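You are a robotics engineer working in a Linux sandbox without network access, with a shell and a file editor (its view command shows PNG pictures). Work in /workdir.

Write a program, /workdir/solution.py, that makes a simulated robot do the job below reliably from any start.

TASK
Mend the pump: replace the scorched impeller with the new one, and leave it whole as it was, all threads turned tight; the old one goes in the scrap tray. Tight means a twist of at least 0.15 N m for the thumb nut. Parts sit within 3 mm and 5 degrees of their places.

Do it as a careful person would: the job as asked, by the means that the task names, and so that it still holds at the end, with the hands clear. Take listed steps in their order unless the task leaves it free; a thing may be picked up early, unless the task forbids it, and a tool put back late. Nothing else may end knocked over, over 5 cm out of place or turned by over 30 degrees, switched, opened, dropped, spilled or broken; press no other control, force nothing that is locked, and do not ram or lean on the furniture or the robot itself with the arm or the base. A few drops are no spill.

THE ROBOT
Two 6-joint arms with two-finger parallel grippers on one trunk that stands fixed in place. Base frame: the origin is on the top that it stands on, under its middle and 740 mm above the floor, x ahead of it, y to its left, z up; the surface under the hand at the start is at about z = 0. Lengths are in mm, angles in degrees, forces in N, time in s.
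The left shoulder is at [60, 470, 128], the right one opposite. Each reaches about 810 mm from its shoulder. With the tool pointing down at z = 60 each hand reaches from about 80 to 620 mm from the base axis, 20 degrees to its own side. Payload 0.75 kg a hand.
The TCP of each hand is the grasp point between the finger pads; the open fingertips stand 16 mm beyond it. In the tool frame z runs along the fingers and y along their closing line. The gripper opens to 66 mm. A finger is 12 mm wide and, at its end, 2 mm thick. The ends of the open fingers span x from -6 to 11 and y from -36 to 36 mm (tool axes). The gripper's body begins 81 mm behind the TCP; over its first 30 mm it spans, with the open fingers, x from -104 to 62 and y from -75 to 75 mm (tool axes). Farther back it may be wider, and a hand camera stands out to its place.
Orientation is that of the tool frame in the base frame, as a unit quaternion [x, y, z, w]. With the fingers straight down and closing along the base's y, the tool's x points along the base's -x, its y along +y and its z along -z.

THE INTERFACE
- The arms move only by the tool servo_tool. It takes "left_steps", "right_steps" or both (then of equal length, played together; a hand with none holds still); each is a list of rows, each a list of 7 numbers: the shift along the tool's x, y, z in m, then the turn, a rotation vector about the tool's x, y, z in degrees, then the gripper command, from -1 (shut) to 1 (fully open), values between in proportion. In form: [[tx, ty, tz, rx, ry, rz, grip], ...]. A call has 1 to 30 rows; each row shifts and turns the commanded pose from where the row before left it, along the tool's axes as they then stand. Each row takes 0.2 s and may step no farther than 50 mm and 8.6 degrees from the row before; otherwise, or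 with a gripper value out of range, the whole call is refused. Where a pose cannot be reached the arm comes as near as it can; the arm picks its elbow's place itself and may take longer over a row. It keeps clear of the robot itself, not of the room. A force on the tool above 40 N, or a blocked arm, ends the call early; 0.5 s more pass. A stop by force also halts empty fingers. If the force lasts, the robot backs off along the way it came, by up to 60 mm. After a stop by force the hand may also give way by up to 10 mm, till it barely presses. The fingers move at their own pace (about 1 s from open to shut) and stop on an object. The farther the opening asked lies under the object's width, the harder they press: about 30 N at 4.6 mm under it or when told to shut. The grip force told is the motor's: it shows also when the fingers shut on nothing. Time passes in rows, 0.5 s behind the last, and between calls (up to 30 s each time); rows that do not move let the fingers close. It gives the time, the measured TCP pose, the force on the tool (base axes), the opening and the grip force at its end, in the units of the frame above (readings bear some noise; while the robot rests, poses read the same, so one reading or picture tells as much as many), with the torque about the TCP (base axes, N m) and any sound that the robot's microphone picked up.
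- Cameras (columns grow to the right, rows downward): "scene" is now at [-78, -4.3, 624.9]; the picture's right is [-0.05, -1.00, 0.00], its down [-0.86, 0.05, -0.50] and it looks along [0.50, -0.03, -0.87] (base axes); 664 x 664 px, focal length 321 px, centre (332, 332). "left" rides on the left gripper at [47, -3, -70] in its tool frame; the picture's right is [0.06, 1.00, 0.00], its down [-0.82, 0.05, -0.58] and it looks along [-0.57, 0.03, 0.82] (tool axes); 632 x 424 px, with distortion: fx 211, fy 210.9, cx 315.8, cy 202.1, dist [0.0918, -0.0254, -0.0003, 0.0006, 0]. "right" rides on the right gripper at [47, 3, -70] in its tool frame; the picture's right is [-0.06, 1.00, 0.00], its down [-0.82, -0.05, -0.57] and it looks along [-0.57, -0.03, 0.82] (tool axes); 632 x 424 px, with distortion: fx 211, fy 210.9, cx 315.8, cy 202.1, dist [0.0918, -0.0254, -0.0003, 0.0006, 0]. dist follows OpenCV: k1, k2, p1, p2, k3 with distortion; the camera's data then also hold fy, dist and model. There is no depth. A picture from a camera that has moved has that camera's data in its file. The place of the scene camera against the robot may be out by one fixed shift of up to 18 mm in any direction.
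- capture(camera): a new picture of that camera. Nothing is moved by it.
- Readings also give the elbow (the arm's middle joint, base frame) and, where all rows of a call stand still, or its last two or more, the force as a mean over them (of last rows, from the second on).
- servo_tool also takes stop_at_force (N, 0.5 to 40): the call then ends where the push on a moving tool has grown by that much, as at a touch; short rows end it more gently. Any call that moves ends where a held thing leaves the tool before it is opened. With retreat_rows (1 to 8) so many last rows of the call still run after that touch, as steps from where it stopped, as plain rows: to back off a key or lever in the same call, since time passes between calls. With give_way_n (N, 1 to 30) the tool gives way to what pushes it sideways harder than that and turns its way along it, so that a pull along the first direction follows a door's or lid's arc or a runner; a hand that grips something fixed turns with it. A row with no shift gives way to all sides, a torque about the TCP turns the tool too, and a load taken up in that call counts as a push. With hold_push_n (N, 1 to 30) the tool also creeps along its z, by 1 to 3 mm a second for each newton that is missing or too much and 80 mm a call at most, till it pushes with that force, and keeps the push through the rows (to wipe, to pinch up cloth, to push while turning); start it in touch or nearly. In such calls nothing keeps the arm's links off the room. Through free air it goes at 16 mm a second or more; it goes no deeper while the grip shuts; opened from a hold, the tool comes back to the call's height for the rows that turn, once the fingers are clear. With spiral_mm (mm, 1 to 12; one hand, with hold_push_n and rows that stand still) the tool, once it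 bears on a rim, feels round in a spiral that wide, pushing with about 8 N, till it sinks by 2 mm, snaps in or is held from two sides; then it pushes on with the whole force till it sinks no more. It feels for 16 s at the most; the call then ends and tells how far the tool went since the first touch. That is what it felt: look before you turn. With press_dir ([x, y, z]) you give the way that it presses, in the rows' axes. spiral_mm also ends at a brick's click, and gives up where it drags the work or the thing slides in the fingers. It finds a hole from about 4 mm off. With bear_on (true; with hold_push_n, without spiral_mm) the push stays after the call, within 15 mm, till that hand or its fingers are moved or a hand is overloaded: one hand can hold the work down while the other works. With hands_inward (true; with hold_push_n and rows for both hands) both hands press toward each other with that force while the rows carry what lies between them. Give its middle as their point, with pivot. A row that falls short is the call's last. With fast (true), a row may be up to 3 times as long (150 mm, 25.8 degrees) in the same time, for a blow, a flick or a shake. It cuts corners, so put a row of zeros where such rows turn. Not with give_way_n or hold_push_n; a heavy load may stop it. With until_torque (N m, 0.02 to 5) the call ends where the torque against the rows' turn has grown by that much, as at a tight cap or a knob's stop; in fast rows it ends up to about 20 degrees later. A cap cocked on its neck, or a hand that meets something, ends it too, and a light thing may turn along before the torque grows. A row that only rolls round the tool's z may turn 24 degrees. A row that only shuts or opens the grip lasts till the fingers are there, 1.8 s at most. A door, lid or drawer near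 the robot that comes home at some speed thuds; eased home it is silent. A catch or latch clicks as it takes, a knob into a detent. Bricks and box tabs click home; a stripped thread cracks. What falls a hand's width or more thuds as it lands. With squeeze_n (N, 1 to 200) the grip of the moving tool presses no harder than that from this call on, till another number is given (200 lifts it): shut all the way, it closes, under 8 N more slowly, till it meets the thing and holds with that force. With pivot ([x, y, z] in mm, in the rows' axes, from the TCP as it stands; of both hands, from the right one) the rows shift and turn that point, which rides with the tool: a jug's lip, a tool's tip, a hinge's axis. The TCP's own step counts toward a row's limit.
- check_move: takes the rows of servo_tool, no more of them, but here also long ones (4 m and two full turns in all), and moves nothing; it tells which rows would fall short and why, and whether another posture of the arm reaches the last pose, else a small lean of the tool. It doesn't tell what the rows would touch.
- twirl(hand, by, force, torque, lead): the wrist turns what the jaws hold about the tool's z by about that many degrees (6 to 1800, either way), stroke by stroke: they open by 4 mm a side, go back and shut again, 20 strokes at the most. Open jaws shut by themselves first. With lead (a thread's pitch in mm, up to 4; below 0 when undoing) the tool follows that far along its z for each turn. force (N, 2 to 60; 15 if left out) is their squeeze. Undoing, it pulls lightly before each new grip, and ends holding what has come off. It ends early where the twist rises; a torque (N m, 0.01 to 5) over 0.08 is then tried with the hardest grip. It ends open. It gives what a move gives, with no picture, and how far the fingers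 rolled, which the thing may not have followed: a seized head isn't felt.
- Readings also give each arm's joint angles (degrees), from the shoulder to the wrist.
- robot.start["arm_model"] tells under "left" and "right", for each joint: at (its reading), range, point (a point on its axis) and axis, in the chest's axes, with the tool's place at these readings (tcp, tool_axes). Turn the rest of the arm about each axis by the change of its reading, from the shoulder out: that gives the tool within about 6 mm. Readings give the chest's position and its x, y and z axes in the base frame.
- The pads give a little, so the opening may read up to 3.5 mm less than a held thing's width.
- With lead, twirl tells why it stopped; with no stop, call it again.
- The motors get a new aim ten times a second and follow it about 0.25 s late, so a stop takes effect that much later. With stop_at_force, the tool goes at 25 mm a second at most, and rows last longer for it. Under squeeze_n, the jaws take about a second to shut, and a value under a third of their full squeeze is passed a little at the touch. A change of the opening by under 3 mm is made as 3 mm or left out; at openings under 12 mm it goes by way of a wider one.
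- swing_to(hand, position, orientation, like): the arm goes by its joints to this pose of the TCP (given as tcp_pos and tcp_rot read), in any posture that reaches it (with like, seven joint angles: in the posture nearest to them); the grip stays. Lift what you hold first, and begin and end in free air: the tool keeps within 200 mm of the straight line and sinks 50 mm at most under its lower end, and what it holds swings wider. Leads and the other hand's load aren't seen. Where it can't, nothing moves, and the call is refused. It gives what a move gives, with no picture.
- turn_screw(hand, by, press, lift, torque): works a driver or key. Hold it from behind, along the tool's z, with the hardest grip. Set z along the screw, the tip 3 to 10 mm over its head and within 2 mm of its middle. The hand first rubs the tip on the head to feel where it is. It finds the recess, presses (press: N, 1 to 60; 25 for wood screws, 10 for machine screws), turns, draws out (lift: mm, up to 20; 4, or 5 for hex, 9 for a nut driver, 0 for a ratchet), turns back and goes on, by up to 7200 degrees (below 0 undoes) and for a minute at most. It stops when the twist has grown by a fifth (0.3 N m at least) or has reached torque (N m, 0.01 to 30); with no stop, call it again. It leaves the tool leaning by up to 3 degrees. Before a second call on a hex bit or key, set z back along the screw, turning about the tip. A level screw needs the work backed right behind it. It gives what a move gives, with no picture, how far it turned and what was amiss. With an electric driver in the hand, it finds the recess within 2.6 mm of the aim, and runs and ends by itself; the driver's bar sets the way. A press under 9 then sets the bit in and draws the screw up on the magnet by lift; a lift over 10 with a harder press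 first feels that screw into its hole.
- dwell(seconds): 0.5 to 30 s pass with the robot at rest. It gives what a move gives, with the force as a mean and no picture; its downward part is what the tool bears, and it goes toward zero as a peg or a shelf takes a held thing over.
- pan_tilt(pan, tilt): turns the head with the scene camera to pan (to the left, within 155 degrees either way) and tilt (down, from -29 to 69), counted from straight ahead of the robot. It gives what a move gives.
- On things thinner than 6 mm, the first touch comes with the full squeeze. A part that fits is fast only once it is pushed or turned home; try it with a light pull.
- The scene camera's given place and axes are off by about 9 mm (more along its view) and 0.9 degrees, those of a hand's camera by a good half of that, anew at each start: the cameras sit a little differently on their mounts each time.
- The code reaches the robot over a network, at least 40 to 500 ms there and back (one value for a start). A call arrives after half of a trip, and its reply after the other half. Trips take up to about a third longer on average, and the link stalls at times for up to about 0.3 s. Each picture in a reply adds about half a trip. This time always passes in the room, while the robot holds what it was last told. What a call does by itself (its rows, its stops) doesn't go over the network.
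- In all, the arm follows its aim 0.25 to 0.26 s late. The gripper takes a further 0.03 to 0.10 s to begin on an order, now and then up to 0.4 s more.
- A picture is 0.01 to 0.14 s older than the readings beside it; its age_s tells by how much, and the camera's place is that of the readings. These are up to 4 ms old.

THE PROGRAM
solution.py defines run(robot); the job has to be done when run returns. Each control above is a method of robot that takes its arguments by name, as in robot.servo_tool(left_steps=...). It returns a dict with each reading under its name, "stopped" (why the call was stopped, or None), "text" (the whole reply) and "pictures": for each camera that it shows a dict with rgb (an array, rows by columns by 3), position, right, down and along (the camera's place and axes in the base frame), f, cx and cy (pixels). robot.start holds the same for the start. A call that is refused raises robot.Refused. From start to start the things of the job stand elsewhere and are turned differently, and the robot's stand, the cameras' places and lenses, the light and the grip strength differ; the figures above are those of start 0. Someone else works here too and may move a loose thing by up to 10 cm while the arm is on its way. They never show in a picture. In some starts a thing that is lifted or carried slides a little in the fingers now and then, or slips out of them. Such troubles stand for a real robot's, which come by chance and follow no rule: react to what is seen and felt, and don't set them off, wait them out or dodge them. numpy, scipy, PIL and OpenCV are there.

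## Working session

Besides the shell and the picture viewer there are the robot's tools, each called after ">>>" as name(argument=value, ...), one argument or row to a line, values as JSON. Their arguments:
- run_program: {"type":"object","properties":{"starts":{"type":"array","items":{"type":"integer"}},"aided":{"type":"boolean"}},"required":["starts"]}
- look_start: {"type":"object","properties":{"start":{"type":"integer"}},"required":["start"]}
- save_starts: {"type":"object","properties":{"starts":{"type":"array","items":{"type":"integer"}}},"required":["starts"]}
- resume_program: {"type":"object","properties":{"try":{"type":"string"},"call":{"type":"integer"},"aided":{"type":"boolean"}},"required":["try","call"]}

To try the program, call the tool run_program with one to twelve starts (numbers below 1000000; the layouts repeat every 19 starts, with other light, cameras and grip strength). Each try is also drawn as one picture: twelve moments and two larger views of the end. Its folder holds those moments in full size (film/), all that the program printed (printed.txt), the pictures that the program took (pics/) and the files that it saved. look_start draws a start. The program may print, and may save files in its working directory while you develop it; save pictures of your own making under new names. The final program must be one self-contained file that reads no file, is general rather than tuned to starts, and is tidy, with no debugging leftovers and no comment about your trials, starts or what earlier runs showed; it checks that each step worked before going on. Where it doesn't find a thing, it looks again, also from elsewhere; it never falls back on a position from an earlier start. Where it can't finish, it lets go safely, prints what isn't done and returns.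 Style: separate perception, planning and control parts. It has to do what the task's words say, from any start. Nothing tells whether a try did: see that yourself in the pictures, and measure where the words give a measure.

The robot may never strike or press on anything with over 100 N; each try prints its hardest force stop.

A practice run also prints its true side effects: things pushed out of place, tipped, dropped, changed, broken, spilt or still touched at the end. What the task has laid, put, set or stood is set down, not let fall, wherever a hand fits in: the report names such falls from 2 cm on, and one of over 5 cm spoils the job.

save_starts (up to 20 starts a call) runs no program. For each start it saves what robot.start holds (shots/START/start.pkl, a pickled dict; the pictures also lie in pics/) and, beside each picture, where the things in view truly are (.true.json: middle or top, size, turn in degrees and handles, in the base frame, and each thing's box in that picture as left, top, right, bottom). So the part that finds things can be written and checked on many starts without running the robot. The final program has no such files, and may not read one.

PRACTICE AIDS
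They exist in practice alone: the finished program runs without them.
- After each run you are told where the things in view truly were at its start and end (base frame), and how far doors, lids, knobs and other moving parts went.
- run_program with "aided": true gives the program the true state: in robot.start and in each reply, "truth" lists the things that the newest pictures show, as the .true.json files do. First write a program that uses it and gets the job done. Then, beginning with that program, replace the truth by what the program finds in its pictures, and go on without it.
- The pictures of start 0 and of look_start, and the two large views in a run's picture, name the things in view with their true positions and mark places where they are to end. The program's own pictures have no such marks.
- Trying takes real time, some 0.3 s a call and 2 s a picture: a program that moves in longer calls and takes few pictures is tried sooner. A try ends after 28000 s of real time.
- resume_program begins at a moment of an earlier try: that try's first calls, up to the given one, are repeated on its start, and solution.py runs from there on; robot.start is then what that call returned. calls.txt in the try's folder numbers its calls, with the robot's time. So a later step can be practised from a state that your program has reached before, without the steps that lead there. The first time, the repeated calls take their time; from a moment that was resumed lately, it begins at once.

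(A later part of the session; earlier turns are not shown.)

```bash
cd /workdir; cat src/4_control.py src/5_planning.py
```

```text
# ========================================================================================= control

class Arm:
    """The kinematics of one arm, for its six joints that move. Joint angles are in radians."""

    MOVING = [0, 1, 3, 4, 5, 6]

    def __init__(self, start, side):
        model, chest = start['arm_model'][side], np.array(start['chest position'])
        self.side = side
        self.home = np.radians(model['at'])[self.MOVING]
        self.limits = np.radians(model['range'])[self.MOVING]
        self.points = np.array(model['point'])[self.MOVING] + chest
        self.axes = unit(np.array(model['axis'])[self.MOVING])
        self.span = np.linalg.norm(np.diff(self.points[[1, 2, 4]], axis=0), axis=1).sum()
        self.tool = make(Rotation.from_matrix(np.transpose(model['tool_axes'])).as_matrix(), model['tcp'] + chest)

    def forward(self, q):
        """The tool's pose and its Jacobian."""
        T, axes, points = np.eye(4), [], []
        for axis, point, angle in zip(self.axes, self.points, q - self.home):
            axes.append(T[:3, :3] @ axis)
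            points.append(apply(T, point))
            R = rot(axis * angle)
            T = T @ make(R, point - R @ point)
        T = T @ self.tool
        return T, np.vstack([np.cross(axes, T[:3, 3] - points).T, np.transpose(axes)])

    def pose(self, q):
        return self.forward(q)[0]

    def _miss(self, q, T):
        pose, J = self.forward(q)
        return np.r_[T[:3, 3] - pose[:3, 3], rotvec(T[:3, :3] @ pose[:3, :3].T)], J

    def inverse(self, T, q):
        """The joint angles near q that come closest to pose T."""
        weight = np.array([1, 1, 1, 200, 200, 200.])
        for _ in range(30):
            miss, J = self._miss(q, T)
            J = J * weight[:, None]
            step = np.linalg.solve(J.T @ J + np.eye(6), J.T @ (miss * weight))
            q = q + step * .3 / max(.3, abs(step).max())
            if abs(step).max() < 1e-6:
                break
        return q

    def solve(self, T):
        """Joint angles for T in the usual posture, and how many degrees the joints have to spare."""
        q = self.inverse(T, self.home)
        q[5] = (q[5] + np.pi) % (2 * np.pi) - np.pi
        spare = np.degrees(np.minimum(q - self.limits[:, 0], self.limits[:, 1] - q))
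        return q, spare if abs(offset(self.pose(q), T)).max() < .5 else np.full(6, -1.)

    def measured(self, reply):
        """The joint angles, sharpened by the finer reading of the tool's pose."""
        q = np.radians(reply[self.side + '_joint angles'])[self.MOVING]
        T = make(Rotation.from_quat(reply[self.side + '_tcp_rot']).as_matrix(), reply[self.side + '_tcp_pos'])
        miss, J = self._miss(q, T)
        weight = 1 / np.array([.05, .05, .05, 6e-4, 6e-4, 6e-4]) ** 2
        return q + np.linalg.solve(J.T @ (J * weight[:, None]) + np.eye(6) / 6e-4 ** 2, J.T @ (weight * miss))


class Hand:
    """Moves one hand, and makes up for its soft, sticking joints and for the errors of its readings.

    read is the tool's pose as the motors tell it and aim the pose commanded; pose is where the
    fingers truly are, as last corrected by sight.
    """

    SLACK = np.radians([.18, 1., .42, .13, .18, .15])      # each joint trails its aim by this much
    SAG = np.radians([0, -.65, .2, 0, -.1, 0])             # and needs this lead to bear the arm
    JITTER = np.radians([.08, .15, .18, .1, .13, .12])     # and ends a move this far off
    JOINT_SETS = [np.array(s, bool) for s in itertools.product((0, 1), repeat=6)][1:]
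    OPEN = 66.

    def __init__(self, robot, side):
        self.robot, self.side, self.arm = robot, side, Arm(robot.start, side)
        self.outward = 1 if side == 'left' else -1
        self.load = self.hold = None        # the thing in the fingers and its pose in the tool's frame
        self._note(robot.start)
        self.aim, self.bias, self.gap_order = self.read, self.SAG, self.OPEN
        self.mount = inv(self.read) @ View(robot.start['pictures'][side]).pose
        self.shift, self.turn = np.zeros(3), np.eye(3)
        self.calibrated = self.parked = False

    @property
    def pose(self):
        return make(self.turn @ self.read[:3, :3], self.read[:3, 3] + self.shift)

    @property
    def load_pose(self):
        return self.pose @ self.hold

    def _as_read(self, T):
        return make(self.turn.T @ T[:3, :3], T[:3, 3] - self.shift)

    def correct(self, pose):
        """Takes this to be where the tool truly is."""
        self.shift, self.turn = pose[:3, 3] - self.read[:3, 3], pose[:3, :3] @ self.read[:3, :3].T

    def spare(self, T):
        """How many degrees each joint has to spare at pose T; below zero if T is out of reach."""
        return self.arm.solve(self._as_read(T))[1]

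    def reaches(self, *poses):
        return all(self.spare(T).min() > 6 for T in poses)

    def roll_to(self, T):
        """By how many degrees the wrist has to roll to get to pose T."""
        return abs(np.degrees(self.arm.solve(self._as_read(T))[0][5] - self.q[5]))

    def look(self, hide_fingers=True):
        view = View(self.robot.capture(camera=self.side)['pictures'][self.side])
        view.pose = self.pose @ self.mount
        if hide_fingers:
            view.hide_fingers(self.pose, self.gap)
        return view

    def calibrate(self):
        """Finds how the camera sits against the fingers, from pictures of them at three gaps."""
        sights = []
        for gap in (14, 40, self.OPEN):
            self.grip(gap)
            view = self.look(hide_fingers=False)
            view.pose = self.mount
            sights.append((view, self.gap))
        fingers = find_fingers(sights)
        self.calibrated = fingers.holds(.6)
        if self.calibrated:
            self.mount = inv(fingers.pose) @ self.mount

    def _note(self, reply):
        self.q = self.arm.measured(reply)
        self.read = self.arm.pose(self.q)
        self.gap = reply[self.side + '_finger_gap']
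        self.force = np.array(reply[self.side + '_wrist_force'])
        self.twist = reply[self.side + '_torque'][2]
        self.heard = ' '.join(line for line in reply['text'].split('\n') if line.startswith('heard'))

    def _send(self, rows, **options):
        """Plays rows of (shift, turn, gap) in the tool's axes. Gives False if a stop ended them."""
        self.parked = False
        for first in range(0, len(rows), 30):
            steps, aim = [], self.aim
            for shift, turn, gap in rows[first:first + 30]:
                steps.append([float(x) for x in (*np.round(np.divide(shift, 1000), 4), *turn, gap / 33 - 1)])
                aim = aim @ make(rot(np.radians(turn)), shift)
            try:
                reply = self.robot.servo_tool(**{self.side + '_steps': steps}, **options)
            except self.robot.Refused as refusal:
                raise Mishap(f'a move was refused: {refusal}')
            self._note(reply)
            cut_short = reply['stopped'] or 'out of reach' in reply['text']
            self.aim, self.bias = (self.read, self.SAG) if cut_short else (aim, self.bias)
            if self.load and self.gap < self.load.part.gap - 6:
                lost, self.load = self.load, None
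                lost.pose = self.pose @ self.hold
                raise Slip(lost)
            if cut_short and 'until_torque' in options:
                return False
            if cut_short:
                raise Mishap(f'the {self.side} arm was stopped: {reply["stopped"] or "out of reach"}')
        return True

    def _play(self, aims):
        rows, aim = [], self.aim
        for goal in aims:
            for T in between(aim, goal, 45, 8):
                step = inv(aim) @ T
                shift, turn = np.round(step[:3, 3], 1), np.round(np.degrees(rotvec(step[:3, :3])), 2)
                rows.append((shift, turn, self.gap_order))
                aim = aim @ make(rot(np.radians(turn)), shift)
        self._send(rows)

    def route(self, T, step=20):
        """The poses on the straight way to T, with the wrist rolling within its range."""
        goal, spare = self.arm.solve(self._as_read(T))
        if spare.min() < 2:
            raise Mishap(f'the {self.side} arm cannot reach its goal')
        start, way = self.pose[:3, 3], T[:3, 3] - self.pose[:3, 3]
        turn = max(np.degrees(abs(goal - self.q)[[0, 3, 4, 5]].max()), np.linalg.norm(offset(self.pose, T)[3:]))
        n = int(np.ceil(max(np.linalg.norm(way) / step, turn / 7, 1)))
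        return [make(self.turn @ self.arm.pose(self.q + t * (goal - self.q))[:3, :3], start + t * way)
                for t in np.arange(1, n + 1) / n]

    def follow(self, poses, free=True):
        """Runs through the poses, each joint's aim leading by its slack. free: nothing will be touched."""
        path = [self.q]
        for T in poses:
            path.append(self.arm.inverse(self._as_read(T), path[-1]))
        aims, lead = [], np.zeros(6)
        for i in range(1, len(path)):
            ahead = path[min(i + 1, len(poses))] - path[i - 1]
            lead = np.where(abs(ahead) > 2e-4, np.sign(ahead) * self.SLACK, lead)
            if i == 1 and len(poses) > 1:
                aims.append(self.arm.pose(path[0] + self.bias + .8 * lead))
            aims.append(self.arm.pose(path[i] + self.bias + lead))
        self._play(aims)
        if free:
            self.bias = self.bias + .3 * np.clip(path[-1] - self.q, -.03, .03)

    def move(self, T, step=20, free=True):
        self.follow(self.route(T, step), free)

    def settle(self, T, tolerance, tries=10):
        """Nudges the joints that help most, till the tool is at T within the tolerance."""
        scale = np.repeat(tolerance, [2, 1, 2, 1])
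        for _ in range(tries):
            if within(offset(self.pose, T), tolerance):
                break
            miss = offset(self.read, self._as_read(T)) / scale
            J = self.arm.forward(self.q)[1] * (np.repeat([1, 180 / np.pi], 3) / scale)[:, None]
            options = []
            for joints in self.JOINT_SETS:
                step = np.zeros(6)
                step[joints] = np.linalg.lstsq(J[:, joints], miss, rcond=None)[0]
                left_over = ((miss - J @ step) ** 2).sum() + .3 * ((J * self.JITTER)[:, joints] ** 2).sum()
                options.append((left_over, step))
            step = min(options, key=lambda option: option[0])[1]
            goal = self.q + step
            self._play([self.arm.pose(goal + self.bias + .8 * np.sign(step) * self.SLACK)])
            self.bias = self.bias + .5 * np.clip(goal - self.q, -.02, .02)

    def push(self, shift, turn=(0, 0, 0)):
        """Shifts the aim and turns it about the load's foot. Gives how far the tool followed in height."""
        before, R = self.pose[2, 3], rot(np.radians(turn))
        lever = self.pose[:3, 3] - self.load_pose[:3, 3] if self.load else np.zeros(3)
        self._play([make(R @ self.aim[:3, :3], self.aim[:3, 3] + shift + R @ lever - lever)])
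        return abs(self.pose[2, 3] - before)

    def relax(self):
        """Takes the aim back to where the tool is, so that it presses on nothing."""
        self._play([self.arm.pose(self.q + self.bias)])

    def roll(self, steps, **options):
        """Rolls about the tool's axis by steps of (angle, gap)."""
        done = self._send([((0, 0, 0), (0, 0, angle), gap) for angle, gap in steps], **options)
        self.gap_order = steps[-1][1]
        return done

    def grip(self, gap):
        self.roll([(0, gap)])

    def release(self, opening):
        self.relax()
        self.load = None
        self.grip(opening)


# ======================================================================================== planning

FALLEN = 35             # a thing that leans by more has fallen over
TOUCH = 2.5             # N beyond the arm's friction


@dataclass(eq=False)
class Thing:
    """A loose thing: on its seat in the pump's frame, or else last seen at pose."""
    part: Part
    seat: np.ndarray = None
    pose: np.ndarray = None


class Block(NamedTuple):
    """An obstacle: a rectangle, widened by a radius, that reaches up to a top."""
    pose: np.ndarray
    top: float
    radius: float = 0
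    half: tuple = (0, 0)

    def distances(self, points):
        out = abs(apply(inv(upright(self.pose)), points)[:, :2]) - self.half
        return np.hypot(*np.maximum(out, 0).T) + np.minimum(out.max(1), 0) - self.radius


@dataclass
class World:
    """What is known of the bench."""
    pump: np.ndarray = None
    mat: np.ndarray = None
    mat_half: np.ndarray = None
    nuts: list = field(default_factory=lambda: [Thing(NUT, seat) for seat in NUT_SEATS])
    housing: Thing = field(default_factory=lambda: Thing(HOUSING, HOUSING_SEAT))
    old: Thing = field(default_factory=lambda: Thing(OLD_IMPELLER, IMPELLER_SEAT))
    new: Thing = field(default_factory=lambda: Thing(NEW_IMPELLER))
    tray: Thing = field(default_factory=lambda: Thing(TRAY))

    @property
    def things(self):
        return [*self.nuts, self.housing, self.old, self.new, self.tray]

    def pose_of(self, thing):
        return thing.pose if thing.seat is None else self.pump @ thing.seat

    def inset(self, point):
        """How far the point lies inside the mat."""
        return (self.mat_half - abs(apply(inv(self.mat), point)[:2])).min()

    def pump_shape(self, unsure=None):
        """The motor with all that sits on it; the edges of the unsure thing are left out."""
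        shape = Shape().join(MOTOR, at())
        for thing in self.things:
            if thing.seat is not None:
                shape.join(thing.part.shape, thing.seat, edges=thing is not unsure)
        return shape

    def blocks(self, *ignored):
        blocks = [Block(self.pump, 25, half=(55, 70)), Block(self.pump @ at(y=-30), 58, half=(24, 30)),
                  Block(self.pump, 89, 36), *(Block(self.pump @ at(*stud), STUD_TOP, 9) for stud in STUDS)]
        for thing in self.things:
            pose = self.pose_of(thing)
            if pose is None or thing in ignored:
                continue
            top = apply(pose, thing.part.hull)[:, 2].max()
            if thing.part is HOUSING:
                blocks += [Block(pose, top, 14), Block(pose, top - 29, 56),
                           Block(pose @ at(x=-50), top - 32, half=(18, 10))]
            elif thing.part is TRAY:
                blocks.append(Block(pose, top, half=(60, 48)))
            else:
                blocks.append(Block(thing.part.stood(pose), top, thing.part.radius))
        return blocks

    def landing(self, thing):
        """Where a thing comes down if it falls straight from its pose."""
        place = thing.part.stood(thing.pose)
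        tops = [block.top for block in self.blocks(thing) if block.distances(place[None, :3, 3])[0] < 0]
        return at(*place[:2, 3], min(max(tops, default=MAT_Z), place[2, 3]))

    def walls(self):
        """What the hand must keep off: the robot's mast and the leaflet that leans back behind the mat."""
        return [Block(at(), 2000, 45),
                *(Block(self.mat @ at(x=self.mat_half[0] + 114 + .7 * low), top, half=(100, 900))
                  for low, top in ((0, 60), (60, 120), (120, 2000)))]

    def within_bounds(self, point):
        """Whether a loose thing may lie here: on the mat or near it, but not behind it."""
        return self.inset(point) > -130 and apply(inv(self.mat), point)[0] < self.mat_half[0] + 10

    def in_tray(self, thing):
        return thing.pose is not None and self.tray.pose is not None and bool(
            np.all(abs(apply(inv(self.tray.pose), thing.pose[:3, 3])[:2]) < (42, 30)))


def tool_at(height, yaw):
    """The tool pointing down, with its fingertips at this height."""
    return at(z=height + TIP, yaw=yaw) @ np.diag([-1., 1, -1, 1])


def gripper_points(gap):
    """Points on the outside of the gripper, in the tool's frame."""
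    points = []
    for back in range(0, 97, 8):
        width, thickness = min(6 + .38 * back, 28), min(2 + .43 * back, 27)
        points += itertools.product((-width, 0, width), np.outer((1, -1), (gap / 2, gap / 2 + thickness)).ravel(),
                                    [TIP - back])
    points += itertools.product((-25, 0, 25), np.linspace(-77, 77, 11), [-80])
    points += itertools.product((38, 50, 62), (-10, 10), [-72])
    points += itertools.product(np.linspace(-115, -45, 6), (-30, -10, 10, 30), (-100, -150))
    return np.vstack([points, circle(45, 12) + [0, 0, -200]])


def hand_points(hand):
    points = gripper_points(hand.gap)
    if hand.load:
        points = np.vstack([points, apply(hand.hold, hand.load.part.hull)])
    return points


def clearance(points, blocks):
    return min(np.maximum(block.distances(points), points[:, 2] - block.top).min() for block in blocks)


def lift_needed(points, blocks, margin=18, floor=40):
    lifts = [floor - points[:, 2].min()]
    for block in blocks:
        over = block.distances(points) < margin + 6
        if over.any():
            lifts.append(block.top + margin - points[over, 2].min())
    return max(lifts)


def plan_way(hand, goal, blocks):
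    """Poses that lead to the goal over all blocks, and no higher than that takes."""
    poses, points = [hand.pose, *hand.route(goal)], hand_points(hand)
    lowest = min(hand.pose[2, 3], goal[2, 3])
    heights = np.array([max(lowest, T[2, 3] + lift_needed(apply(T, points), blocks)) for T in poses])
    heights[[0, -1]] = np.maximum(heights[[0, -1]], [hand.pose[2, 3], goal[2, 3]])
    steps = np.arange(len(poses))
    heights = (heights - 22 * abs(steps[:, None] - steps)).max(1)
    way = [raised(T, z - T[2, 3]) for T, z in zip(poses, heights)]
    rise = between(hand.pose, way[0], 12, 7) if heights[0] > hand.pose[2, 3] + 1 else []
    drop = between(way[-1], goal, 12, 7) if heights[-1] > goal[2, 3] + 1 else []
    return rise + way[1:] + drop


def clears_mat(tool, gap):
    """Whether the hand keeps off the mat, even if it leans a few degrees more than is known."""
    points = gripper_points(gap)
    return bool(np.all(apply(tool, points)[:, 2] > MAT_Z - 2 + .13 * (TIP - points[:, 2])))


def pick_pose(hand, world, options, points, blocks, lift, extra_costs=None):
    """Of the tool's poses, the one to take: within reach, clear of all blocks and with little roll.

    It has to be within reach when drawn back by lift, too. Gives its index, or None.
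    """
    def cost(i):
        T = options[i]
        room = min(clearance(apply(backed(T, h), points), blocks + walls) for h in (0, lift))
        extra = extra_costs[i] if extra_costs else 0
        return 30 * max(0, 18 - room) + hand.roll_to(T) / 3 + 3 * max(0, 25 - hand.spare(T)[5]) + extra

    walls = world.walls()
    usable = [i for i, T in enumerate(options)
              if hand.reaches(T, backed(T, lift)) and clearance(apply(T, points), walls) > 0]
    return min(usable, key=cost, default=None)


def hover_lift(part):
    """How far over its grip the hand stands to look at a part."""
    return part.height - part.hold + 32


def plan_grip(hand, world, thing):
    """The tool's pose in the thing's frame for gripping it, or None.

    A thing that has fallen over is gripped across its waist, as far from its top side as there is room.
    """
    part, pose = thing.part, world.pose_of(thing)
    grips = [tool_at(part.hold, yaw) for yaw in part.grips]
    if tilt_of(pose) > FALLEN:
        grips = [at(z=part.hold + 4, yaw=yaw) @ pitched(pitch) @ tool_at(-4, 0)
                 for yaw in range(0, 360, 15) for pitch in range(-180, 180, 10)]
    slopes = [abs((pose @ grip)[2, 1]) for grip in grips]
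    least = min(slopes)
    grips = [grip for grip, slope in zip(grips, slopes) if slope < least + .1]
    if tilt_of(pose) > FALLEN:
        grips = [grip for grip in grips if clears_mat(part.laid(pose) @ grip, part.opening)]
    blocks = [] if thing.seat is not None else world.blocks(thing)
    best = pick_pose(hand, world, [pose @ grip for grip in grips], gripper_points(part.opening), blocks,
                     hover_lift(part), [4 * skew_of(grip) for grip in grips])
    return None if best is None else grips[best]


def plan_put(hand, world, places, blocks):
    """Of the places for the hand's load, the one to take, or None."""
    part = hand.load.part
    best = pick_pose(hand, world, [T @ inv(hand.hold) for T in places], gripper_points(part.opening), blocks, 60)
    return None if best is None else places[best]


def plan_set_down(hand, world, spot, blocks):
    """How to put the load on a spot of the mat: upright, or as nearly so as the hand can turn it. Or None."""
    part, grip = hand.load.part, inv(hand.hold)
    for lean in np.arange(0, max(skew_of(grip), 1), 5):
        leaning = part.laid(make(rot(np.radians(lean) * unit(np.cross([0, 0, 1], grip[:3, 2]) + 1e-9)), 0), 0)
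        if skew_of(grip) < FALLEN or clears_mat(spot @ leaning @ grip, part.opening):
            place = plan_put(hand, world, [T @ leaning for T in turns_of(spot, 30)], blocks)
            if place is not None:
                return place
    return None


def plan_push(part, miss, force, home):
    """The next shift and turn of a load on its way down to a seat, which it misses by this offset.

    Where it bears on a rim it is kept there lightly and drawn across the middle, till it drops in.
    """
    bears = force[2] > TOUCH
    if miss[2] < part.entry - 5:
        sideways = .3 * beyond(force[:2], 3)
    else:
        sideways = .4 * beyond(force[:2], 5) - (unit(miss[:2]) if bears else .5 * miss[:2])
    if home:
        down = 3 if force[2] < 20 else 1.5
    elif bears:
        down = np.clip(.4 * (2.5 * TOUCH - force[2]), -2, 1.5)
    else:
        down = 1 if -1 < miss[2] - part.entry < 4 and np.hypot(*miss[:2]) > .8 else 3
    return [*sideways, -down], -.3 * beyond(miss[3:], .5)


def turns_of(pose, step):
    return [pose @ at(yaw=yaw) for yaw in range(0, 360, step)]


def ease(hand, poses):
    """How easily the hand gets to the poses of its TCP, pointing down: the least joint reserve."""
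    return min(hand.spare(make(tool_at(0, 0)[:3, :3], T[:3, 3]))[:5].min() for T in poses)


def plan_parking(world, thing, hands, seen_clutter):
    """A free spot on the mat, near the pump and within easy reach of all these hands."""
    part, blocks = thing.part, world.blocks(thing)
    if part is NUT and world.housing.seat is not None:
        blocks.append(Block(plan_parking(world, world.housing, hands, seen_clutter), 0, HOUSING.radius))
    grid = np.mgrid[-world.mat_half[0]:world.mat_half[0]:10, -world.mat_half[1]:world.mat_half[1]:10]
    spots = apply(world.mat, np.pad(grid.reshape(2, -1).T, ((0, 0), (0, 1))))
    for hand in hands:
        spots = spots[np.hypot(*(spots - hand.arm.points[0])[:, :2].T) < hand.arm.span]
    inset = np.array([world.inset(spot) for spot in spots]) - part.radius
    room = np.min([block.distances(spots) for block in blocks], 0) - part.radius
    tidy = cKDTree(np.vstack([seen_clutter, world.pump[:2, 3]])).query(spots[:, :2])[0] - part.radius
    from_pump = np.hypot(*(spots - world.pump[:3, 3])[:, :2].T)
    wishes = (inset, 40), (room, 42), (tidy, 25), (from_pump, 150)
    cost = from_pump + 20 * sum(np.maximum(0, wanted - value) for value, wanted in wishes)
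    free = [at(*spots[i]) for i in np.argsort(cost) if inset[i] > 0 and room[i] > 10 and tidy[i] > 4]
    for reserve in (20, 10):
        for spot in free:
            if all(ease(hand, [raised(spot, part.hold + TIP + h) for h in (0, 70)]) > reserve for hand in hands):
                return spot
    raise Trouble(f'there is no free spot for the {part.name}')
```

```bash
cd /workdir; sed -n 1,330p src/6_job.py
```

```text
# ========================================================================================= the job

ROUGH, FINE = (1., 1.5, 1.2, 2.), (.55, .8, .8, 1.)
STROKE = 96             # the roll of one stroke on a nut
SNAG = 9                # a pull of so many N is more than a loose part takes
TIGHT = .25             # N m beyond the wrist's friction


class Bench:
    """Finds, takes, carries and puts things, and keeps the world up to date."""

    def __init__(self, robot):
        self.robot, self.world = robot, World()
        self.hands = [Hand(robot, 'left'), Hand(robot, 'right')]
        self.scene_shift = np.zeros(3)

    # ---- getting about

    def travel(self, hand, goal, *ignored):
        hand.follow(plan_way(hand, goal, self.world.blocks(hand.load, *ignored)))

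    def rest(self, hand):
        if hand.parked:
            return
        goal = at(270, 390 * hand.outward) @ tool_at(230, 0)
        if self.world.pump is None:
            hand.move(goal)
        else:
            self.travel(hand, goal)
        hand.parked = True

    def engage(self, hand):
        """Clears the bench for this hand. Before its first work it is calibrated on the pump."""
        for other in self.hands:
            if other is not hand:
                self.rest(other)
        if not hand.calibrated:
            self.calibrate(hand)
            self.hover_over_pump(hand)

    def calibrate(self, hand):
        for roll in (0, 50, -100):
            if roll:
                hand.move(hand.pose @ at(yaw=roll))
            hand.calibrate()
            if hand.calibrated:
                return
        raise Trouble(f'the {hand.side} camera does not make out its fingers')

    def hover_over_pump(self, hand):
        """Looks at the pump from above, or from as near as the hand gets, and corrects the hand by it."""
        top = max(block.top for block in self.world.blocks())
        views = [at(*self.world.pump[:2, 3]) @ at(y=hand.outward * aside) @ tool_at(top + height, yaw)
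                 for aside in (0, 60, 120, 180) for height in (45, 25) for yaw in (0, 180, 30, -30)]
        for view in itertools.islice(filter(hand.reaches, views), 0, 8, 2):
            self.travel(hand, view)
            if self.fix(hand, hand.look(), leeway=70):
                return
        raise PumpLost('the pump is not seen from above')

    # ---- seeing

    def scene(self):
        view = View(self.robot.capture(camera='scene')['pictures']['scene'])
        view.pose = shifted(view.pose, self.scene_shift)
        return view

    def head_turns(self):
        """Scene views, one after the other, each with the head turned elsewhere."""
        yield self.scene()
        for pan, tilt in ((0, 58), (25, 55), (-25, 55), (0, 58)):
            self.robot.pan_tilt(pan=pan, tilt=tilt)
            yield self.scene()

    def survey(self):
        """Finds mat, pump, tray and new impeller, and gives the hand that suits the pump best."""
        world = self.world
        for hand in self.hands:
            self.rest(hand)
        for view in self.head_turns():
            mat = find_mat(view)
            if mat:
                world.mat, world.mat_half = mat
                pump = find_pump(view, world.pump_shape(), lambda point: world.inset(point) > 0)
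                if pump.holds(.5, 60):
                    break
        else:
            raise Trouble('the pump is not found')
        world.pump = at(*pump.pose[:2, 3], 0, yaw_of(pump.pose))
        hand = max(self.hands, key=lambda h: ease(h, [raised(world.pump @ seat, 70) for seat in NUT_SEATS]))
        self.engage(hand)
        world.pump = shifted(world.pump, -hand.shift * [1, 1, 0])
        hand.shift = hand.shift * [0, 0, 1]
        self.scene_shift = world.pump[:3, 3] - pump.pose[:3, 3]
        view.pose = shifted(view.pose, self.scene_shift)
        world.mat, world.mat_half = find_mat(view)
        for thing in (world.tray, world.new):
            thing.pose = next(iter(self.candidates(view, thing)), None)
        return hand

    def relocate_pump(self):
        """Looks for the pump all around its last place."""
        world = self.world
        for hand in self.hands:
            self.rest(hand)
        for view in self.head_turns():
            fit = find_pump_near(view, world.pump_shape(), world.pump)
            if fit.holds(.5, 40):
                top = view.on_level(view.project(apply(fit.pose, MOTOR_CENTRE)), MOTOR_CENTRE[2])[0]
                pump = at(*top[:2], 0, yaw_of(fit.pose))
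                if not within(offset(pump, world.pump), (15, 1, 1, 6)):
                    world.pump = pump
                return
        raise Trouble('the pump is not found')

    def fix(self, hand, view, unsure=None, leeway=0):
        """Corrects the hand's pose, and the view's, by the pump in the view."""
        shape, pump = self.world.pump_shape(unsure), self.world.pump
        fit = track_pump(view, shape, pump, leeway)
        if not leeway and not fit.holds(.6, 40):
            fit = best_of([fit, track_pump(view, shape, pump, 30)])
        if fit.holds(.5, 30):
            hand.correct(pump @ inv(fit.pose) @ hand.pose)
            view.pose = hand.pose @ hand.mount
        return fit.holds(.5, 30)

    def see_pump(self, hand, unsure=None, leeway=0):
        view = self.see_load(hand) if hand.load else hand.look()
        if not self.fix(hand, view, unsure, leeway):
            raise PumpLost('the pump is not seen clearly')
        return view

    def see_load(self, hand):
        """Measures how the load sits in the fingers. Gives the view, with the load masked."""
        view, part = hand.look(), hand.load.part
        fit = track_part(view, part, hand.load_pose, (2, 3, 3, 3))
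        if not fit.holds(.65):
            fit = best_of([fit, track_part(view, part, hand.load_pose, (6, 6, 15, 15), leeway=20)])
        if not fit.holds(.45):
            raise Mishap(f'the {part.name} is not seen in the fingers')
        hand.hold = inv(hand.pose) @ fit.pose
        view.hide(part.shape, fit.pose)
        return view

    def candidates(self, view, thing):
        """Where the view shows the thing's colour and no other known thing is; the likeliest first."""
        world = self.world
        others = [world.pose_of(other) for other in world.things if other is not thing and other.part is thing.part]
        for other in world.things:
            if other.seat is not None:
                view.hide(other.part.shape, world.pose_of(other))
        view.hide(MOTOR, world.pump)
        places = [T for T in colour_places(view, thing.part) if world.within_bounds(T[:3, 3])
                  and all(pose is None or apart(T, pose) > 20 for pose in others)]
        last = world.pump if thing.pose is None else thing.pose
        return sorted(places, key=lambda T: apart(T, last) - 2 * min(0, world.inset(T[:3, 3])))

    def spot(self, hand, thing):
        """Looks for a loose thing from where the hand is, and notes its pose if it is found."""
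        view, part = self.see_load(hand) if hand.load else hand.look(), thing.part
        seen = view.hidden.copy()
        places = self.candidates(view, thing)[:3]
        view.hidden = seen
        if thing.pose is not None and all(apart(place, thing.pose) > 15 for place in places):
            places.append(part.stood(thing.pose))
        for place in places:
            fit = find_part(view, part, place)
            if fit.holds(.55, 20) and colour_share(view, part, fit.pose) > .4:
                thing.pose = fit.pose
                return True
        return False

    def search(self, thing):
        """Finds a thing that is not where it was: by the scene camera, then from above."""
        world = self.world
        for hand in self.hands:
            if not hand.load:
                self.rest(hand)
        last = world.pump if thing.pose is None else thing.pose
        grid = [world.mat @ at(x, y) for x in (-160, -40, 80) for y in range(-300, 301, 150)]
        places = self.candidates(self.scene(), thing)[:3] + sorted([last, *grid], key=lambda T: apart(T, last))
        for place in places:
            hand = next((h for h in self.hands if h.load), None) or max(self.hands, key=lambda h: ease(h, [place]))
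            self.engage(hand)
            height = MAT_Z + thing.part.height + 55 + thing.part.radius
            views = [at(*place[:2, 3]) @ tool_at(height, yaw) for yaw in range(0, 360, 45)]
            blocks = world.blocks(hand.load)
            views = [raised(T, max(0, lift_needed(apply(T, hand_points(hand)), blocks))) for T in views]
            best = pick_pose(hand, world, views, hand_points(hand), [], 0)
            if best is not None:
                self.travel(hand, views[best])
                if self.spot(hand, thing):
                    return
        raise Trouble(f'the {thing.part.name} is not found')

    # ---- taking and putting

    def close_in(self, hand, thing, grip, watch):
        """Brings the open fingers round the thing; watch() looks and updates what is known."""
        part = thing.part
        for back, tolerance in ((min(part.height - part.hold + 6, 30), ROUGH), (0, FINE)):
            def goal():
                return self.world.pose_of(thing) @ backed(grip, back)

            hand.move(goal(), step=4)
            for _ in range(5):
                hand.settle(goal(), tolerance)
                if not back:
                    hand.relax()
                watch()
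                if within(offset(hand.pose, goal()), 2 * np.array(tolerance)):
                    break
            else:
                raise Mishap(f'the fingers do not get round the {part.name}')

    def shut_on(self, hand, thing):
        hand.grip(0)
        if abs(hand.gap - thing.part.gap) > 3:
            raise Mishap(f'the fingers shut to {hand.gap} mm on the {thing.part.name}')

    def carry(self, hand, thing, tool):
        """Notes that the thing is in the fingers, which gripped it at this pose of the tool."""
        hand.load, hand.hold = thing, inv(tool) @ self.world.pose_of(thing)
        thing.seat = thing.pose = None

    def reach_on_pump(self, hand, thing, grip):
        self.engage(hand)
        hand.grip(thing.part.opening)
        self.travel(hand, raised(self.world.pose_of(thing) @ grip, hover_lift(thing.part)))
        self.see_pump(hand, leeway=40)

    def pick_up(self, thing, preferred):
        """Takes a loose thing from the bench, with the preferred hand if it can. Gives the hand."""
        world, part = self.world, thing.part
        if thing.pose is None:
            self.search(thing)
        for _ in range(8):
            for hand in sorted(self.hands, key=lambda h: h is not preferred):
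                grip = plan_grip(hand, world, thing)
                if grip is not None:
                    break
            else:
                raise Trouble(f'the {part.name} is out of reach')
            self.engage(hand)
            if hand.gap_order != part.opening:
                hand.grip(part.opening)
            self.travel(hand, thing.pose @ backed(grip, hover_lift(part)), thing)
            if not self.spot(hand, thing):
                self.search(thing)
                continue
            grip = plan_grip(hand, world, thing)
            if grip is not None and within(offset(backed(hand.pose, -hover_lift(part)), thing.pose @ grip),
                                           (12, 15, 14, 20)):
                break
        else:
            raise Mishap(f'the {part.name} does not stay put')

        def watch():
            view = hand.look()
            fit = levelled(view, part, track_part(view, part, thing.pose, (4, 4, 4, 5), leeway=10))
            if not fit.holds(.5):
                raise Mishap(f'the {part.name} is no longer between the fingers')
            thing.pose = fit.pose

        self.close_in(hand, thing, grip, watch)
        self.shut_on(hand, thing)
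        self.carry(hand, thing, hand.pose)
        hand.move(raised(hand.pose, 30), step=6)
        self.see_load(hand)
        return hand

    def fetch(self, thing, hands):
        """Gets a loose thing into one of these hands, gripped from its top.

        It is put down and taken anew if it has to be turned up, or handed over by the other hand.
        """
        for _ in range(8):
            hand = next((h for h in self.hands if h.load is thing), None) or self.pick_up(thing, hands[0])
            if hand in hands and skew_of(hand.hold) < 20:
                return hand
            self.park(hand, [hand] if hand in hands else self.hands)
        raise Trouble(f'the {thing.part.name} cannot be taken by its top')

    def set_down(self, hand, place):
        """Lowers the load onto its place till it bears, lets go, rises and sees how it lies."""
        thing, part = hand.load, hand.load.part
        hand.move(raised(place, 12) @ inv(hand.hold), step=5)
        free = [hand.force[2]]
        while hand.load_pose[2, 3] > place[2, 3] - 25 and len(free) < 20:
            if hand.push([0, 0, -2.5]) < 1.5 and hand.force[2] > np.median(free) + 3:
                break
            free.append(min(hand.force[2], np.median(free) + 2))
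        else:
            raise Mishap(f'the {part.name} finds nothing to stand on')
        if hand.load_pose[2, 3] > place[2, 3] + 10:
            raise Mishap(f'something lies where the {part.name} is to go')
        thing.pose = hand.load_pose
        hand.release(part.opening)
        hand.move(raised(hand.pose, hover_lift(part)), step=6)
        if not self.spot(hand, thing):
            self.search(thing)

    def park(self, hand, hands):
        """Puts the load on a free spot of the mat that these hands reach."""
        world, thing = self.world, hand.load
        spot = plan_parking(world, thing, hands, clutter(self.scene()))
        place = plan_set_down(hand, world, spot, world.blocks(thing))
        if place is None:
            raise Trouble(f'the {thing.part.name} cannot be put down')
        self.travel(hand, raised(place, 32) @ inv(hand.hold))
        self.see_load(hand)
        self.set_down(hand, place)

    def insert(self, hand, seat, depth, force):
        """Lowers the load till it snaps in, or bears with this force at most depth over its seat.

        The pictures guide it all the way.
        """
        part, goal = hand.load.part, self.world.pump @ seat

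        def over(height):
            return raised(goal, height) @ inv(hand.hold)

        self.travel(hand, over(part.entry + 22))
        self.see_pump(hand, leeway=40)
        hand.settle(over(part.entry + 20), FINE, tries=5)
        self.see_pump(hand)
        hand.move(over(part.entry + 9), step=2)
        friction, stalls = [hand.force[2]], 0
        for _ in range(80):
```

```bash
cd /workdir; sed -n 330,640p src/6_job.py; cat devrun.py cfg.py mk.sh
```

```text
        for _ in range(80):
            self.see_pump(hand)
            miss = offset(goal, hand.load_pose)
            if miss[2] > part.entry + 2:
                friction.append(hand.force[2])
            push, home = hand.force - [0, 0, np.median(friction)], miss[2] < depth
            if home and (push[2] > force or 'snap' in hand.heard):
                return
            stalls += not home and push[2] > TOUCH
            if stalls > 24:
                break
            hand.push(*plan_push(part, miss, push, home))
        raise Mishap(f'the {part.name} sticks {miss[2]:.1f} mm over its seat')

    def draw_off(self, hand, thing, limit):
        """Pulls the gripped thing up, with limit N at most, till it is clear of the studs.

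        If it holds fast it is let go on its seat. Gives whether it came off.
        """
        start, seat = hand.pose, thing.seat
        for _ in range(40):
            way = offset(start, hand.pose)
            if -hand.force[2] > (limit if way[2] < 4 else SNAG):
                break
            if way[2] > 4 and not hand.load:
                self.carry(hand, thing, start)
            if seat[2, 3] + way[2] > STUD_TOP + 5:
                self.see_load(hand)
                return True
            hand.push([*(.3 * beyond(hand.force[:2], 3) - .4 * way[:2]), 4 if hand.load else 2.5])
        hand.move(start, step=3, free=False)
        hand.release(thing.part.opening)
        thing.seat = seat
        return False

    def recover(self):
        """After a mishap: frees the fingers and rises."""
        for hand in self.hands:
            if hand.parked:
                continue
            if not hand.load:
                hand.release(min(max(hand.gap + 10, hand.gap_order), hand.OPEN))
            for lift in (45, 25):
                if hand.reaches(raised(hand.pose, lift)):
                    hand.move(raised(hand.pose, lift), step=4, free=False)
                    break


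class Repair(Bench):
    """The steps of the repair. Each starts from the world as it is, so that it can be repeated."""

    worker = None

    def steps(self):
        world = self.world
        return [('find the pump', self.begin),
                *((f'take off nut {i + 1}', self.take_off_nut, nut) for i, nut in enumerate(world.nuts)),
                ('take off the housing', self.take_off_housing),
                ('put the scorched impeller in the tray', self.scrap_old_impeller),
                ('fit the new impeller', self.fit_new_impeller),
                ('put the housing back', self.fit_housing),
                *((f'tighten nut {i + 1}', self.fit_nut, nut, NUT_SEATS[i]) for i, nut in enumerate(world.nuts)),
                ('check the pump', self.inspect)]

    def attempt(self, step, *arguments, tries=6):
        for remaining in reversed(range(tries)):
            try:
                return step(*arguments)
            except Mishap as mishap:
                if not remaining:
                    raise
                print(f'{mishap}; trying again')
                if isinstance(mishap, Slip):
                    mishap.thing.pose = self.world.landing(mishap.thing)
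                try:
                    self.recover()
                    if isinstance(mishap, PumpLost):
                        self.relocate_pump()
                except Mishap as second:
                    print(second)

    def begin(self):
        self.worker = self.survey()

    def hands_for(self, *poses):
        """The hands that can work at these poses, the one that does so most easily first."""
        poses = [raised(T, TIP + 50) for T in poses]
        hands = sorted(self.hands, key=lambda hand: -ease(hand, poses))
        return [hand for hand in hands if ease(hand, poses) > 8]

    def put_aside(self, thing):
        self.park(self.fetch(thing, [self.worker]), [self.worker])

    # ---- nuts

    def nut_grip(self, hand, seat, way):
        """The grip at the start of a stroke (way: 1 tightens, -1 undoes), in the nut's frame."""
        middle = max((0, 180), key=lambda yaw: hand.spare(self.world.pump @ seat @ tool_at(NUT.hold, yaw))[5])
        return tool_at(NUT.hold, middle + way * STROKE / 2)

    def watch_nut(self, hand, nut):
        """Measures the nut's height over its seat."""
        view = self.see_pump(hand, unsure=nut)
        fit = track_part(view, NUT, self.world.pose_of(nut), (.5, 5, 1, 1))
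        if not fit.holds(.5):
            raise Mishap('the nut is not seen on its stud')
        nut.seat = raised(nut.seat, (inv(self.world.pump) @ fit.pose)[2, 3] - nut.seat[2, 3])
        return nut.seat[2, 3] - NUT_SEATS[0][2, 3]

    def reach_nut(self, hand, nut, grip):
        self.reach_on_pump(hand, nut, grip)
        self.close_in(hand, nut, grip, lambda: self.watch_nut(hand, nut))

    def stay_over(self, hand, nut, grip):
        height = self.watch_nut(hand, nut)
        goal = self.world.pose_of(nut) @ grip
        if abs(offset(hand.pose, goal)[5]) > 5:
            hand.move(goal)
        if not within(offset(hand.pose, goal), (1.3, 1.8, 2, 5)):
            hand.settle(goal, (.8, 1.2, 1.2, 2))
            hand.relax()
        return height

    @staticmethod
    def stroke(way, rate=24):
        """The rows of one stroke on a nut and those of the way back with open fingers."""
        ahead = [(0, 0)] + [(way * rate, 0)] * (STROKE // rate) + [(0, 0)]
        back = [(0, NUT.opening)] + [(-way * 24, NUT.opening)] * (STROKE // 24) + [(0, NUT.opening)]
        return ahead, back

    def take_off_nut(self, nut):
        """Undoes the nut till it rises no more, lifts it off and parks it."""
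        hand = self.worker
        if nut.seat is not None:
            grip = self.nut_grip(hand, nut.seat, -1)
            self.reach_nut(hand, nut, grip)
            heights = []
            for _ in range(30):
                hand.roll(2 * sum(self.stroke(-1), []))
                heights.append(self.stay_over(hand, nut, grip))
                if len(heights) > 2 and heights[-1] < heights[-3] + .3:
                    hand.settle(self.world.pose_of(nut) @ grip, FINE)
                    self.shut_on(hand, nut)
                    if self.draw_off(hand, nut, SNAG):
                        break
                    heights.clear()
            else:
                raise Trouble('a nut does not come off')
        self.put_aside(nut)

    def fit_nut(self, nut, seat):
        hand = self.worker
        grip = self.nut_grip(hand, seat, 1)
        if nut.seat is None:
            self.fetch(nut, [hand])
            hand.hold = hand.hold @ at(yaw=yaw_of(inv(hand.hold) @ inv(grip)))
            self.insert(hand, seat, depth=THREAD_LENGTH + 2, force=3)
            hand.load, nut.seat = None, raised(seat, THREAD_LENGTH)
            hand.roll(sum(self.stroke(1), []))
            hand.relax()
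        else:
            self.reach_nut(hand, nut, grip)
        friction = []
        for _ in range(45):
            height = self.stay_over(hand, nut, grip)
            if height > 2:
                hand.roll(2 * sum(self.stroke(1), []))
                continue
            ahead, back = self.stroke(1, rate=8)
            if hand.roll(ahead, until_torque=.15):
                friction.append(hand.twist)
                hand.roll(back)
                continue
            tight = self.tighten(hand, TIGHT + np.clip(np.median(friction or [0]), .04, .1))
            hand.release(NUT.opening)
            if tight:
                break
        else:
            raise Trouble('a nut does not run down its thread')
        if self.watch_nut(hand, nut) > 1.5:
            raise Trouble('a nut binds over its seat')
        hand.move(raised(hand.pose, hover_lift(NUT)), step=5)

    @staticmethod
    def tighten(hand, twist):
        for _ in range(12):
            hand.roll([(3, 0)])
            if hand.twist > twist:
                return True
        return False

    # ---- housing

    def take_off_housing(self):
        housing = self.world.housing
        if housing.seat is not None:
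            self.take_from_pump(self.worker, housing, 16)
        self.put_aside(housing)

    def take_from_pump(self, hand, thing, limit):
        grip = plan_grip(hand, self.world, thing)
        if grip is None:
            raise Trouble(f'the {thing.part.name} is out of reach')
        self.reach_on_pump(hand, thing, grip)
        self.close_in(hand, thing, grip, lambda: self.see_pump(hand))
        self.shut_on(hand, thing)
        if not self.draw_off(hand, thing, limit):
            raise Mishap(f'the {thing.part.name} does not come off')

    def fit_housing(self):
        hand, housing = self.worker, self.world.housing
        if housing.seat is not None:
            self.take_from_pump(hand, housing, 16)
        self.insert(self.fetch(housing, [hand]), HOUSING_SEAT, depth=2, force=7.5)
        self.leave_on_pump(hand, HOUSING_SEAT)

    def leave_on_pump(self, hand, seat):
        """Lets go of the load and checks that it sits on its seat."""
        thing, part = hand.load, hand.load.part
        hand.release(part.opening)
        thing.seat = seat
        hand.move(raised(hand.pose, hover_lift(part)), step=3)
        view = self.see_pump(hand, unsure=thing)
        fit = track_part(view, part, self.world.pose_of(thing), (2, 3, 3, 3))
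        if not fit.holds(.5) or not within(offset(fit.pose, self.world.pose_of(thing)), (2, 2.2, 3.5, 4.5)):
            raise Mishap(f'the {part.name} does not sit on its seat')

    # ---- impellers

    def scrap_old_impeller(self):
        world, old, tray = self.world, self.world.old, self.world.tray
        if tray.pose is None:
            self.search(tray)
        if old.seat is not None:
            at_pump = self.hands_for(world.pose_of(old))
            hand = next((h for h in at_pump if h in self.hands_for(tray.pose)), self.worker)
            self.take_from_pump(hand, old, 32)
        elif old.pose is not None:
            self.search(old)
        for _ in range(5):
            if world.in_tray(old):
                return
            hand = self.fetch(old, self.hands_for(tray.pose))
            floor = raised(upright(tray.pose), TRAY_FLOOR)
            place = plan_put(hand, world, turns_of(floor, 90), world.blocks(old, tray))
            if place is None:
                raise Trouble('the tray is out of reach')
            self.travel(hand, raised(place, 45) @ inv(hand.hold))
            if not self.see_tray(hand):
                self.search(tray)
            elif apart(tray.pose, place) < 20:
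                self.set_down(hand, shifted(place, tray.pose[:3, 3] + [0, 0, TRAY_FLOOR] - place[:3, 3]))
        raise Mishap('the scorched impeller is not in the tray')

    def see_tray(self, hand):
        view, tray = self.see_load(hand), self.world.tray
        fit = track_part(view, TRAY, upright(tray.pose), (15, 4, .5, 6), leeway=40)
        if fit.holds(.5, 15) and colour_share(view, TRAY, fit.pose) > .5:
            tray.pose = upright(fit.pose)
            return True
        return False

    def fit_new_impeller(self):
        world, new = self.world, self.world.new
        if new.seat is not None:
            self.take_from_pump(self.worker, new, 32)
        hand = self.fetch(new, self.hands_for(world.pump @ IMPELLER_SEAT))
        place = plan_put(hand, world, turns_of(world.pump @ IMPELLER_SEAT, 90), [])
        if place is None:
            raise Trouble('the shaft is out of reach')
        seat = inv(world.pump) @ place
        self.insert(hand, seat, depth=4, force=30)
        self.leave_on_pump(hand, seat)

    def inspect(self):
        """Tries every nut once more, and sees to it that the scorched impeller still lies in the tray."""
        hand = self.worker
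        for nut, seat in zip(self.world.nuts, NUT_SEATS):
            self.reach_nut(hand, nut, self.nut_grip(hand, seat, 1))
            self.shut_on(hand, nut)
            tight = self.tighten(hand, TIGHT + .03)
            hand.release(NUT.opening)
            hand.move(raised(hand.pose, hover_lift(NUT)), step=5)
            if not tight:
                self.fit_nut(nut, seat)
        self.scrap_old_impeller()

    def leave(self):
        """Puts down whatever is still held and takes the hands clear."""
        for hand in self.hands:
            try:
                if hand.load:
                    self.park(hand, [hand])
                if not hand.parked:
                    self.recover()
                    self.rest(hand)
            except Trouble as trouble:
                print(f'the {hand.side} hand is not clear: {trouble}')


def run(robot):
    repair = Repair(robot)
    steps = repair.steps()
    try:
        while steps:
            repair.attempt(*steps[0][1:])
            steps.pop(0)
        print('The pump is mended.')
    except Trouble as trouble:
        print(f'Giving up: {trouble}. Not done: {"; ".join(step[0] for step in steps)}.')
    repair.leave()


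# ---------------------------------------------------------------- dev harness
import pickle, glob, sys, time, traceback
np.set_printoptions(precision=2, suppress=True, linewidth=200)
LOG, CALLS = [], []
TRACE = open('trace.txt', 'w')
class Rec:
    def __init__(s, robot): s._r = robot; s.n = 0; s.t = 0; s.start = robot.start; s.Refused = robot.Refused; s.truth = None
    def __getattr__(s, name):
        if name.startswith('_'): raise AttributeError(name)
        def f(**k):
            r = getattr(s._r, name)(**k); s.n += 1; s.t = r.get('t', s.t)
            CALLS.append((s.n, name, k, {a: b for a, b in r.items() if a not in ('pictures', 'truth')}))
            if name == 'capture':
                p = dict(r['pictures'][k['camera']]); p['rgb'] = cv2.imencode('.png', p['rgb'])[1]
                LOG.append(dict(n=s.n, cam=k['camera'], pic=p, truth=r.get('truth'), fits=[], where=where()))
                s.truth = r.get('truth')
            extra = [l for l in r['text'].split('\n') if l and not l.startswith(('left', 'right', 'chest', 'head', 't:'))]
            if name == 'servo_tool' and (extra or r['stopped']): say('REPLY', r['stopped'], extra)
            return r
        return f
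ROBOT = None
def where():
    return '>'.join(f.name for f in traceback.extract_stack() if f.filename == where.__code__.co_filename and f.name not in ('where', 'f', 'run', 'attempt', 'w', '<lambda>', 'look', 'devmain'))
def say(*a): print(f'[{ROBOT.n} t{ROBOT.t:.0f} p{len(LOG) - 1}]', *a, file=TRACE, flush=True)
def six(T): return np.r_[T[:3, 3], np.degrees(rotvec(T[:3, :3]))]
def spy(owner, name, before=None, after=None):
    g = owner[name] if isinstance(owner, dict) else getattr(owner, name)
    static = not isinstance(owner, dict) and isinstance(owner.__dict__.get(name), staticmethod)
    def w(*a, **k):
        b = before(*a, **k) if before else None
        r = g(*a, **k)
        if after: after(r, b, *a, **k)
        return r
    if isinstance(owner, dict): owner[name] = w
    else: setattr(owner, name, staticmethod(w) if static else w)
def logfit(kind, view, fit, name, ref=None, shape=None):
    if LOG and fit.pose is not None:
        LOG[-1]['fits'].append(dict(kind=kind, name=name, cam=view.pose.copy(), pose=fit.pose, ref=ref, share=fit.share, count=fit.count, pix=outline(view, shape, fit.pose)[1].astype(np.float32)))
    say('   ', kind, name, round(fit.share, 2), fit.count, '' if fit.pose is None else offset(ref, fit.pose) if ref is not None else six(fit.pose))
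G = globals()
spy(G, 'track_pump', after=lambda r, b, v, s, p, leeway=0: logfit('pump', v, r, leeway, p, s))
spy(G, 'track_part', after=lambda r, b, v, part, p, *a, **k: logfit('track', v, r, part.name, p, part.shape))
spy(G, 'find_part', after=lambda r, b, v, part, p: logfit('find', v, r, part.name, None, part.shape))
spy(G, 'find_pump', after=lambda r, b, v, s, *a: logfit('findpump', v, r, '', None, s))
spy(G, 'colour_share', after=lambda r, b, *a: say('    colour', round(r, 2)))
spy(G, 'find_fingers', after=lambda r, b, *a: say('fingers', round(r.share, 2), six(r.pose)))
spy(G, 'plan_parking', after=lambda r, b, *a: say('parking', r[:3, 3]))
def hs(h): return f'{h.side[0]} tip {apply(h.pose, [0, 0, TIP])} F{h.force} gap {h.gap}'
def lookafter(v, b, h, **k): LOG[-1].update(pose=h.pose, mount=h.mount, gap=h.gap, hold=h.hold if h.load else None, q=h.q)
spy(Hand, 'look', after=lookafter)
spy(Hand, 'settle', before=lambda h, *a, **k: ROBOT.n, after=lambda r, b, h, T, *a, **k: say('  settle', ROBOT.n - b, offset(T, h.pose), h.force))
spy(Hand, 'follow', after=lambda r, b, h, P, *a, **k: say('  follow', len(P), hs(h), 'err', offset(P[-1], h.pose)[:3], 'j', np.degrees(h.q).round()))
spy(Hand, 'push', after=lambda r, b, h, d, t=(0, 0, 0): say("  push", np.array(d), np.array(t), hs(h)))
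spy(Hand, 'roll', after=lambda r, b, h, s, **k: say('  roll', len(s), s[-1], r, 'twist', h.twist, hs(h)))
spy(Repair, 'watch_nut', after=lambda r, b, *a: say('  nut height', round(r, 2)))
spy(Bench, 'see_pump', after=lambda r, b, s, h, *a, **k: h.load and say('  load', (inv(s.world.pump) @ h.load_pose)[:3, 3], 'tilt', round(tilt_of(h.load_pose), 1)))
for n in ('engage', 'search', 'pick_up', 'park', 'set_down', 'insert', 'close_in', 'draw_off', 'recover', 'leave_on_pump', 'rest'):
    spy(Repair if n in Repair.__dict__ else Bench, n, before=lambda *a, n=n, **k: say(n.upper()))
_print = print
def print(*a, **k):
    _print(*a, **k)
    if 'file' not in k: say('PRINT', *a); _print(f'   (call {ROBOT.n}, pic {len(LOG) - 1})')
CONST = {k: v for k, v in G.items() if isinstance(v, Part)}
def freeze(v, memo):
    if isinstance(v, Rec): return ('@robot',)
    if isinstance(v, Part): return ('@const', [k for k in CONST if CONST[k] is v][0])
    if isinstance(v, list): return [freeze(x, memo) for x in v]
    if type(v).__name__ in ('Repair', 'World', 'Thing', 'Hand', 'Arm'):
        if id(v) in memo: return ('@ref', id(v))
        memo.add(id(v)); return ('@obj', type(v).__name__, id(v), {k: freeze(x, memo) for k, x in v.__dict__.items()})
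    return v
def thaw(v, memo):
    if isinstance(v, list): return [thaw(x, memo) for x in v]
    if isinstance(v, tuple) and v and isinstance(v[0], str):
        if v[0] == '@robot': return ROBOT
        if v[0] == '@const': return CONST[v[1]]
        if v[0] == '@ref': return memo[v[1]]
        if v[0] == '@obj':
            o = memo[v[2]] = object.__new__(G[v[1]]); o.__dict__.update({k: thaw(x, memo) for k, x in v[3].items()}); return o
    return v
def truth_line():
    return '; '.join(f"{t['name'][-9:]} {t['centre']} y{t['yaw']} t{t['tilt']}" for t in ROBOT.truth or [] if 'centre' in t and t['name'] not in ('pump leaflet', 'pump job board'))
def run(robot):
    global ROBOT
    ROBOT = Rec(robot); first = 0; t0 = time.time()
    if RESUME:
        first = RESUME[1]; ROBOT.n, state = pickle.load(open(glob.glob(f'/workdir/runs/{RESUME[0]}*/cp{first}.pkl')[0], 'rb')); repair = thaw(state, {})
    else: repair = Repair(ROBOT)
    try:
        for i, step in enumerate(repair.steps()[:LAST]):
            if i < first: continue
            pickle.dump((ROBOT.n, freeze(repair, set())), open(f'cp{i}.pkl', 'wb'))
            say('=====', i, step[0], truth_line()); _print(i, step[0], 'call', ROBOT.n, end=' | ')
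            repair.attempt(*step[1:], tries=TRIES)
        pickle.dump((ROBOT.n, freeze(repair, set())), open(f'cp{i + 1}.pkl', 'wb'))
        print('DONE', ROBOT.t, round(time.time() - t0))
    except Trouble as e:
        print('GIVING UP', e); say(traceback.format_exc())
    finally:
        pickle.dump(LOG, open('log.pkl', 'wb')); pickle.dump(CALLS, open('calls.pkl', 'wb'))
    if LEAVE: repair.leave()
RESUME, LAST, TRIES, LEAVE = None, 99, 6, True
#!/bin/bash
# mk.sh [extra files]: prog.py is the bare program, solution.py the program plus extras
cat /workdir/src/[1-9]_*.py > /workdir/prog.py
cat /workdir/prog.py "$@" > /workdir/solution.py
```

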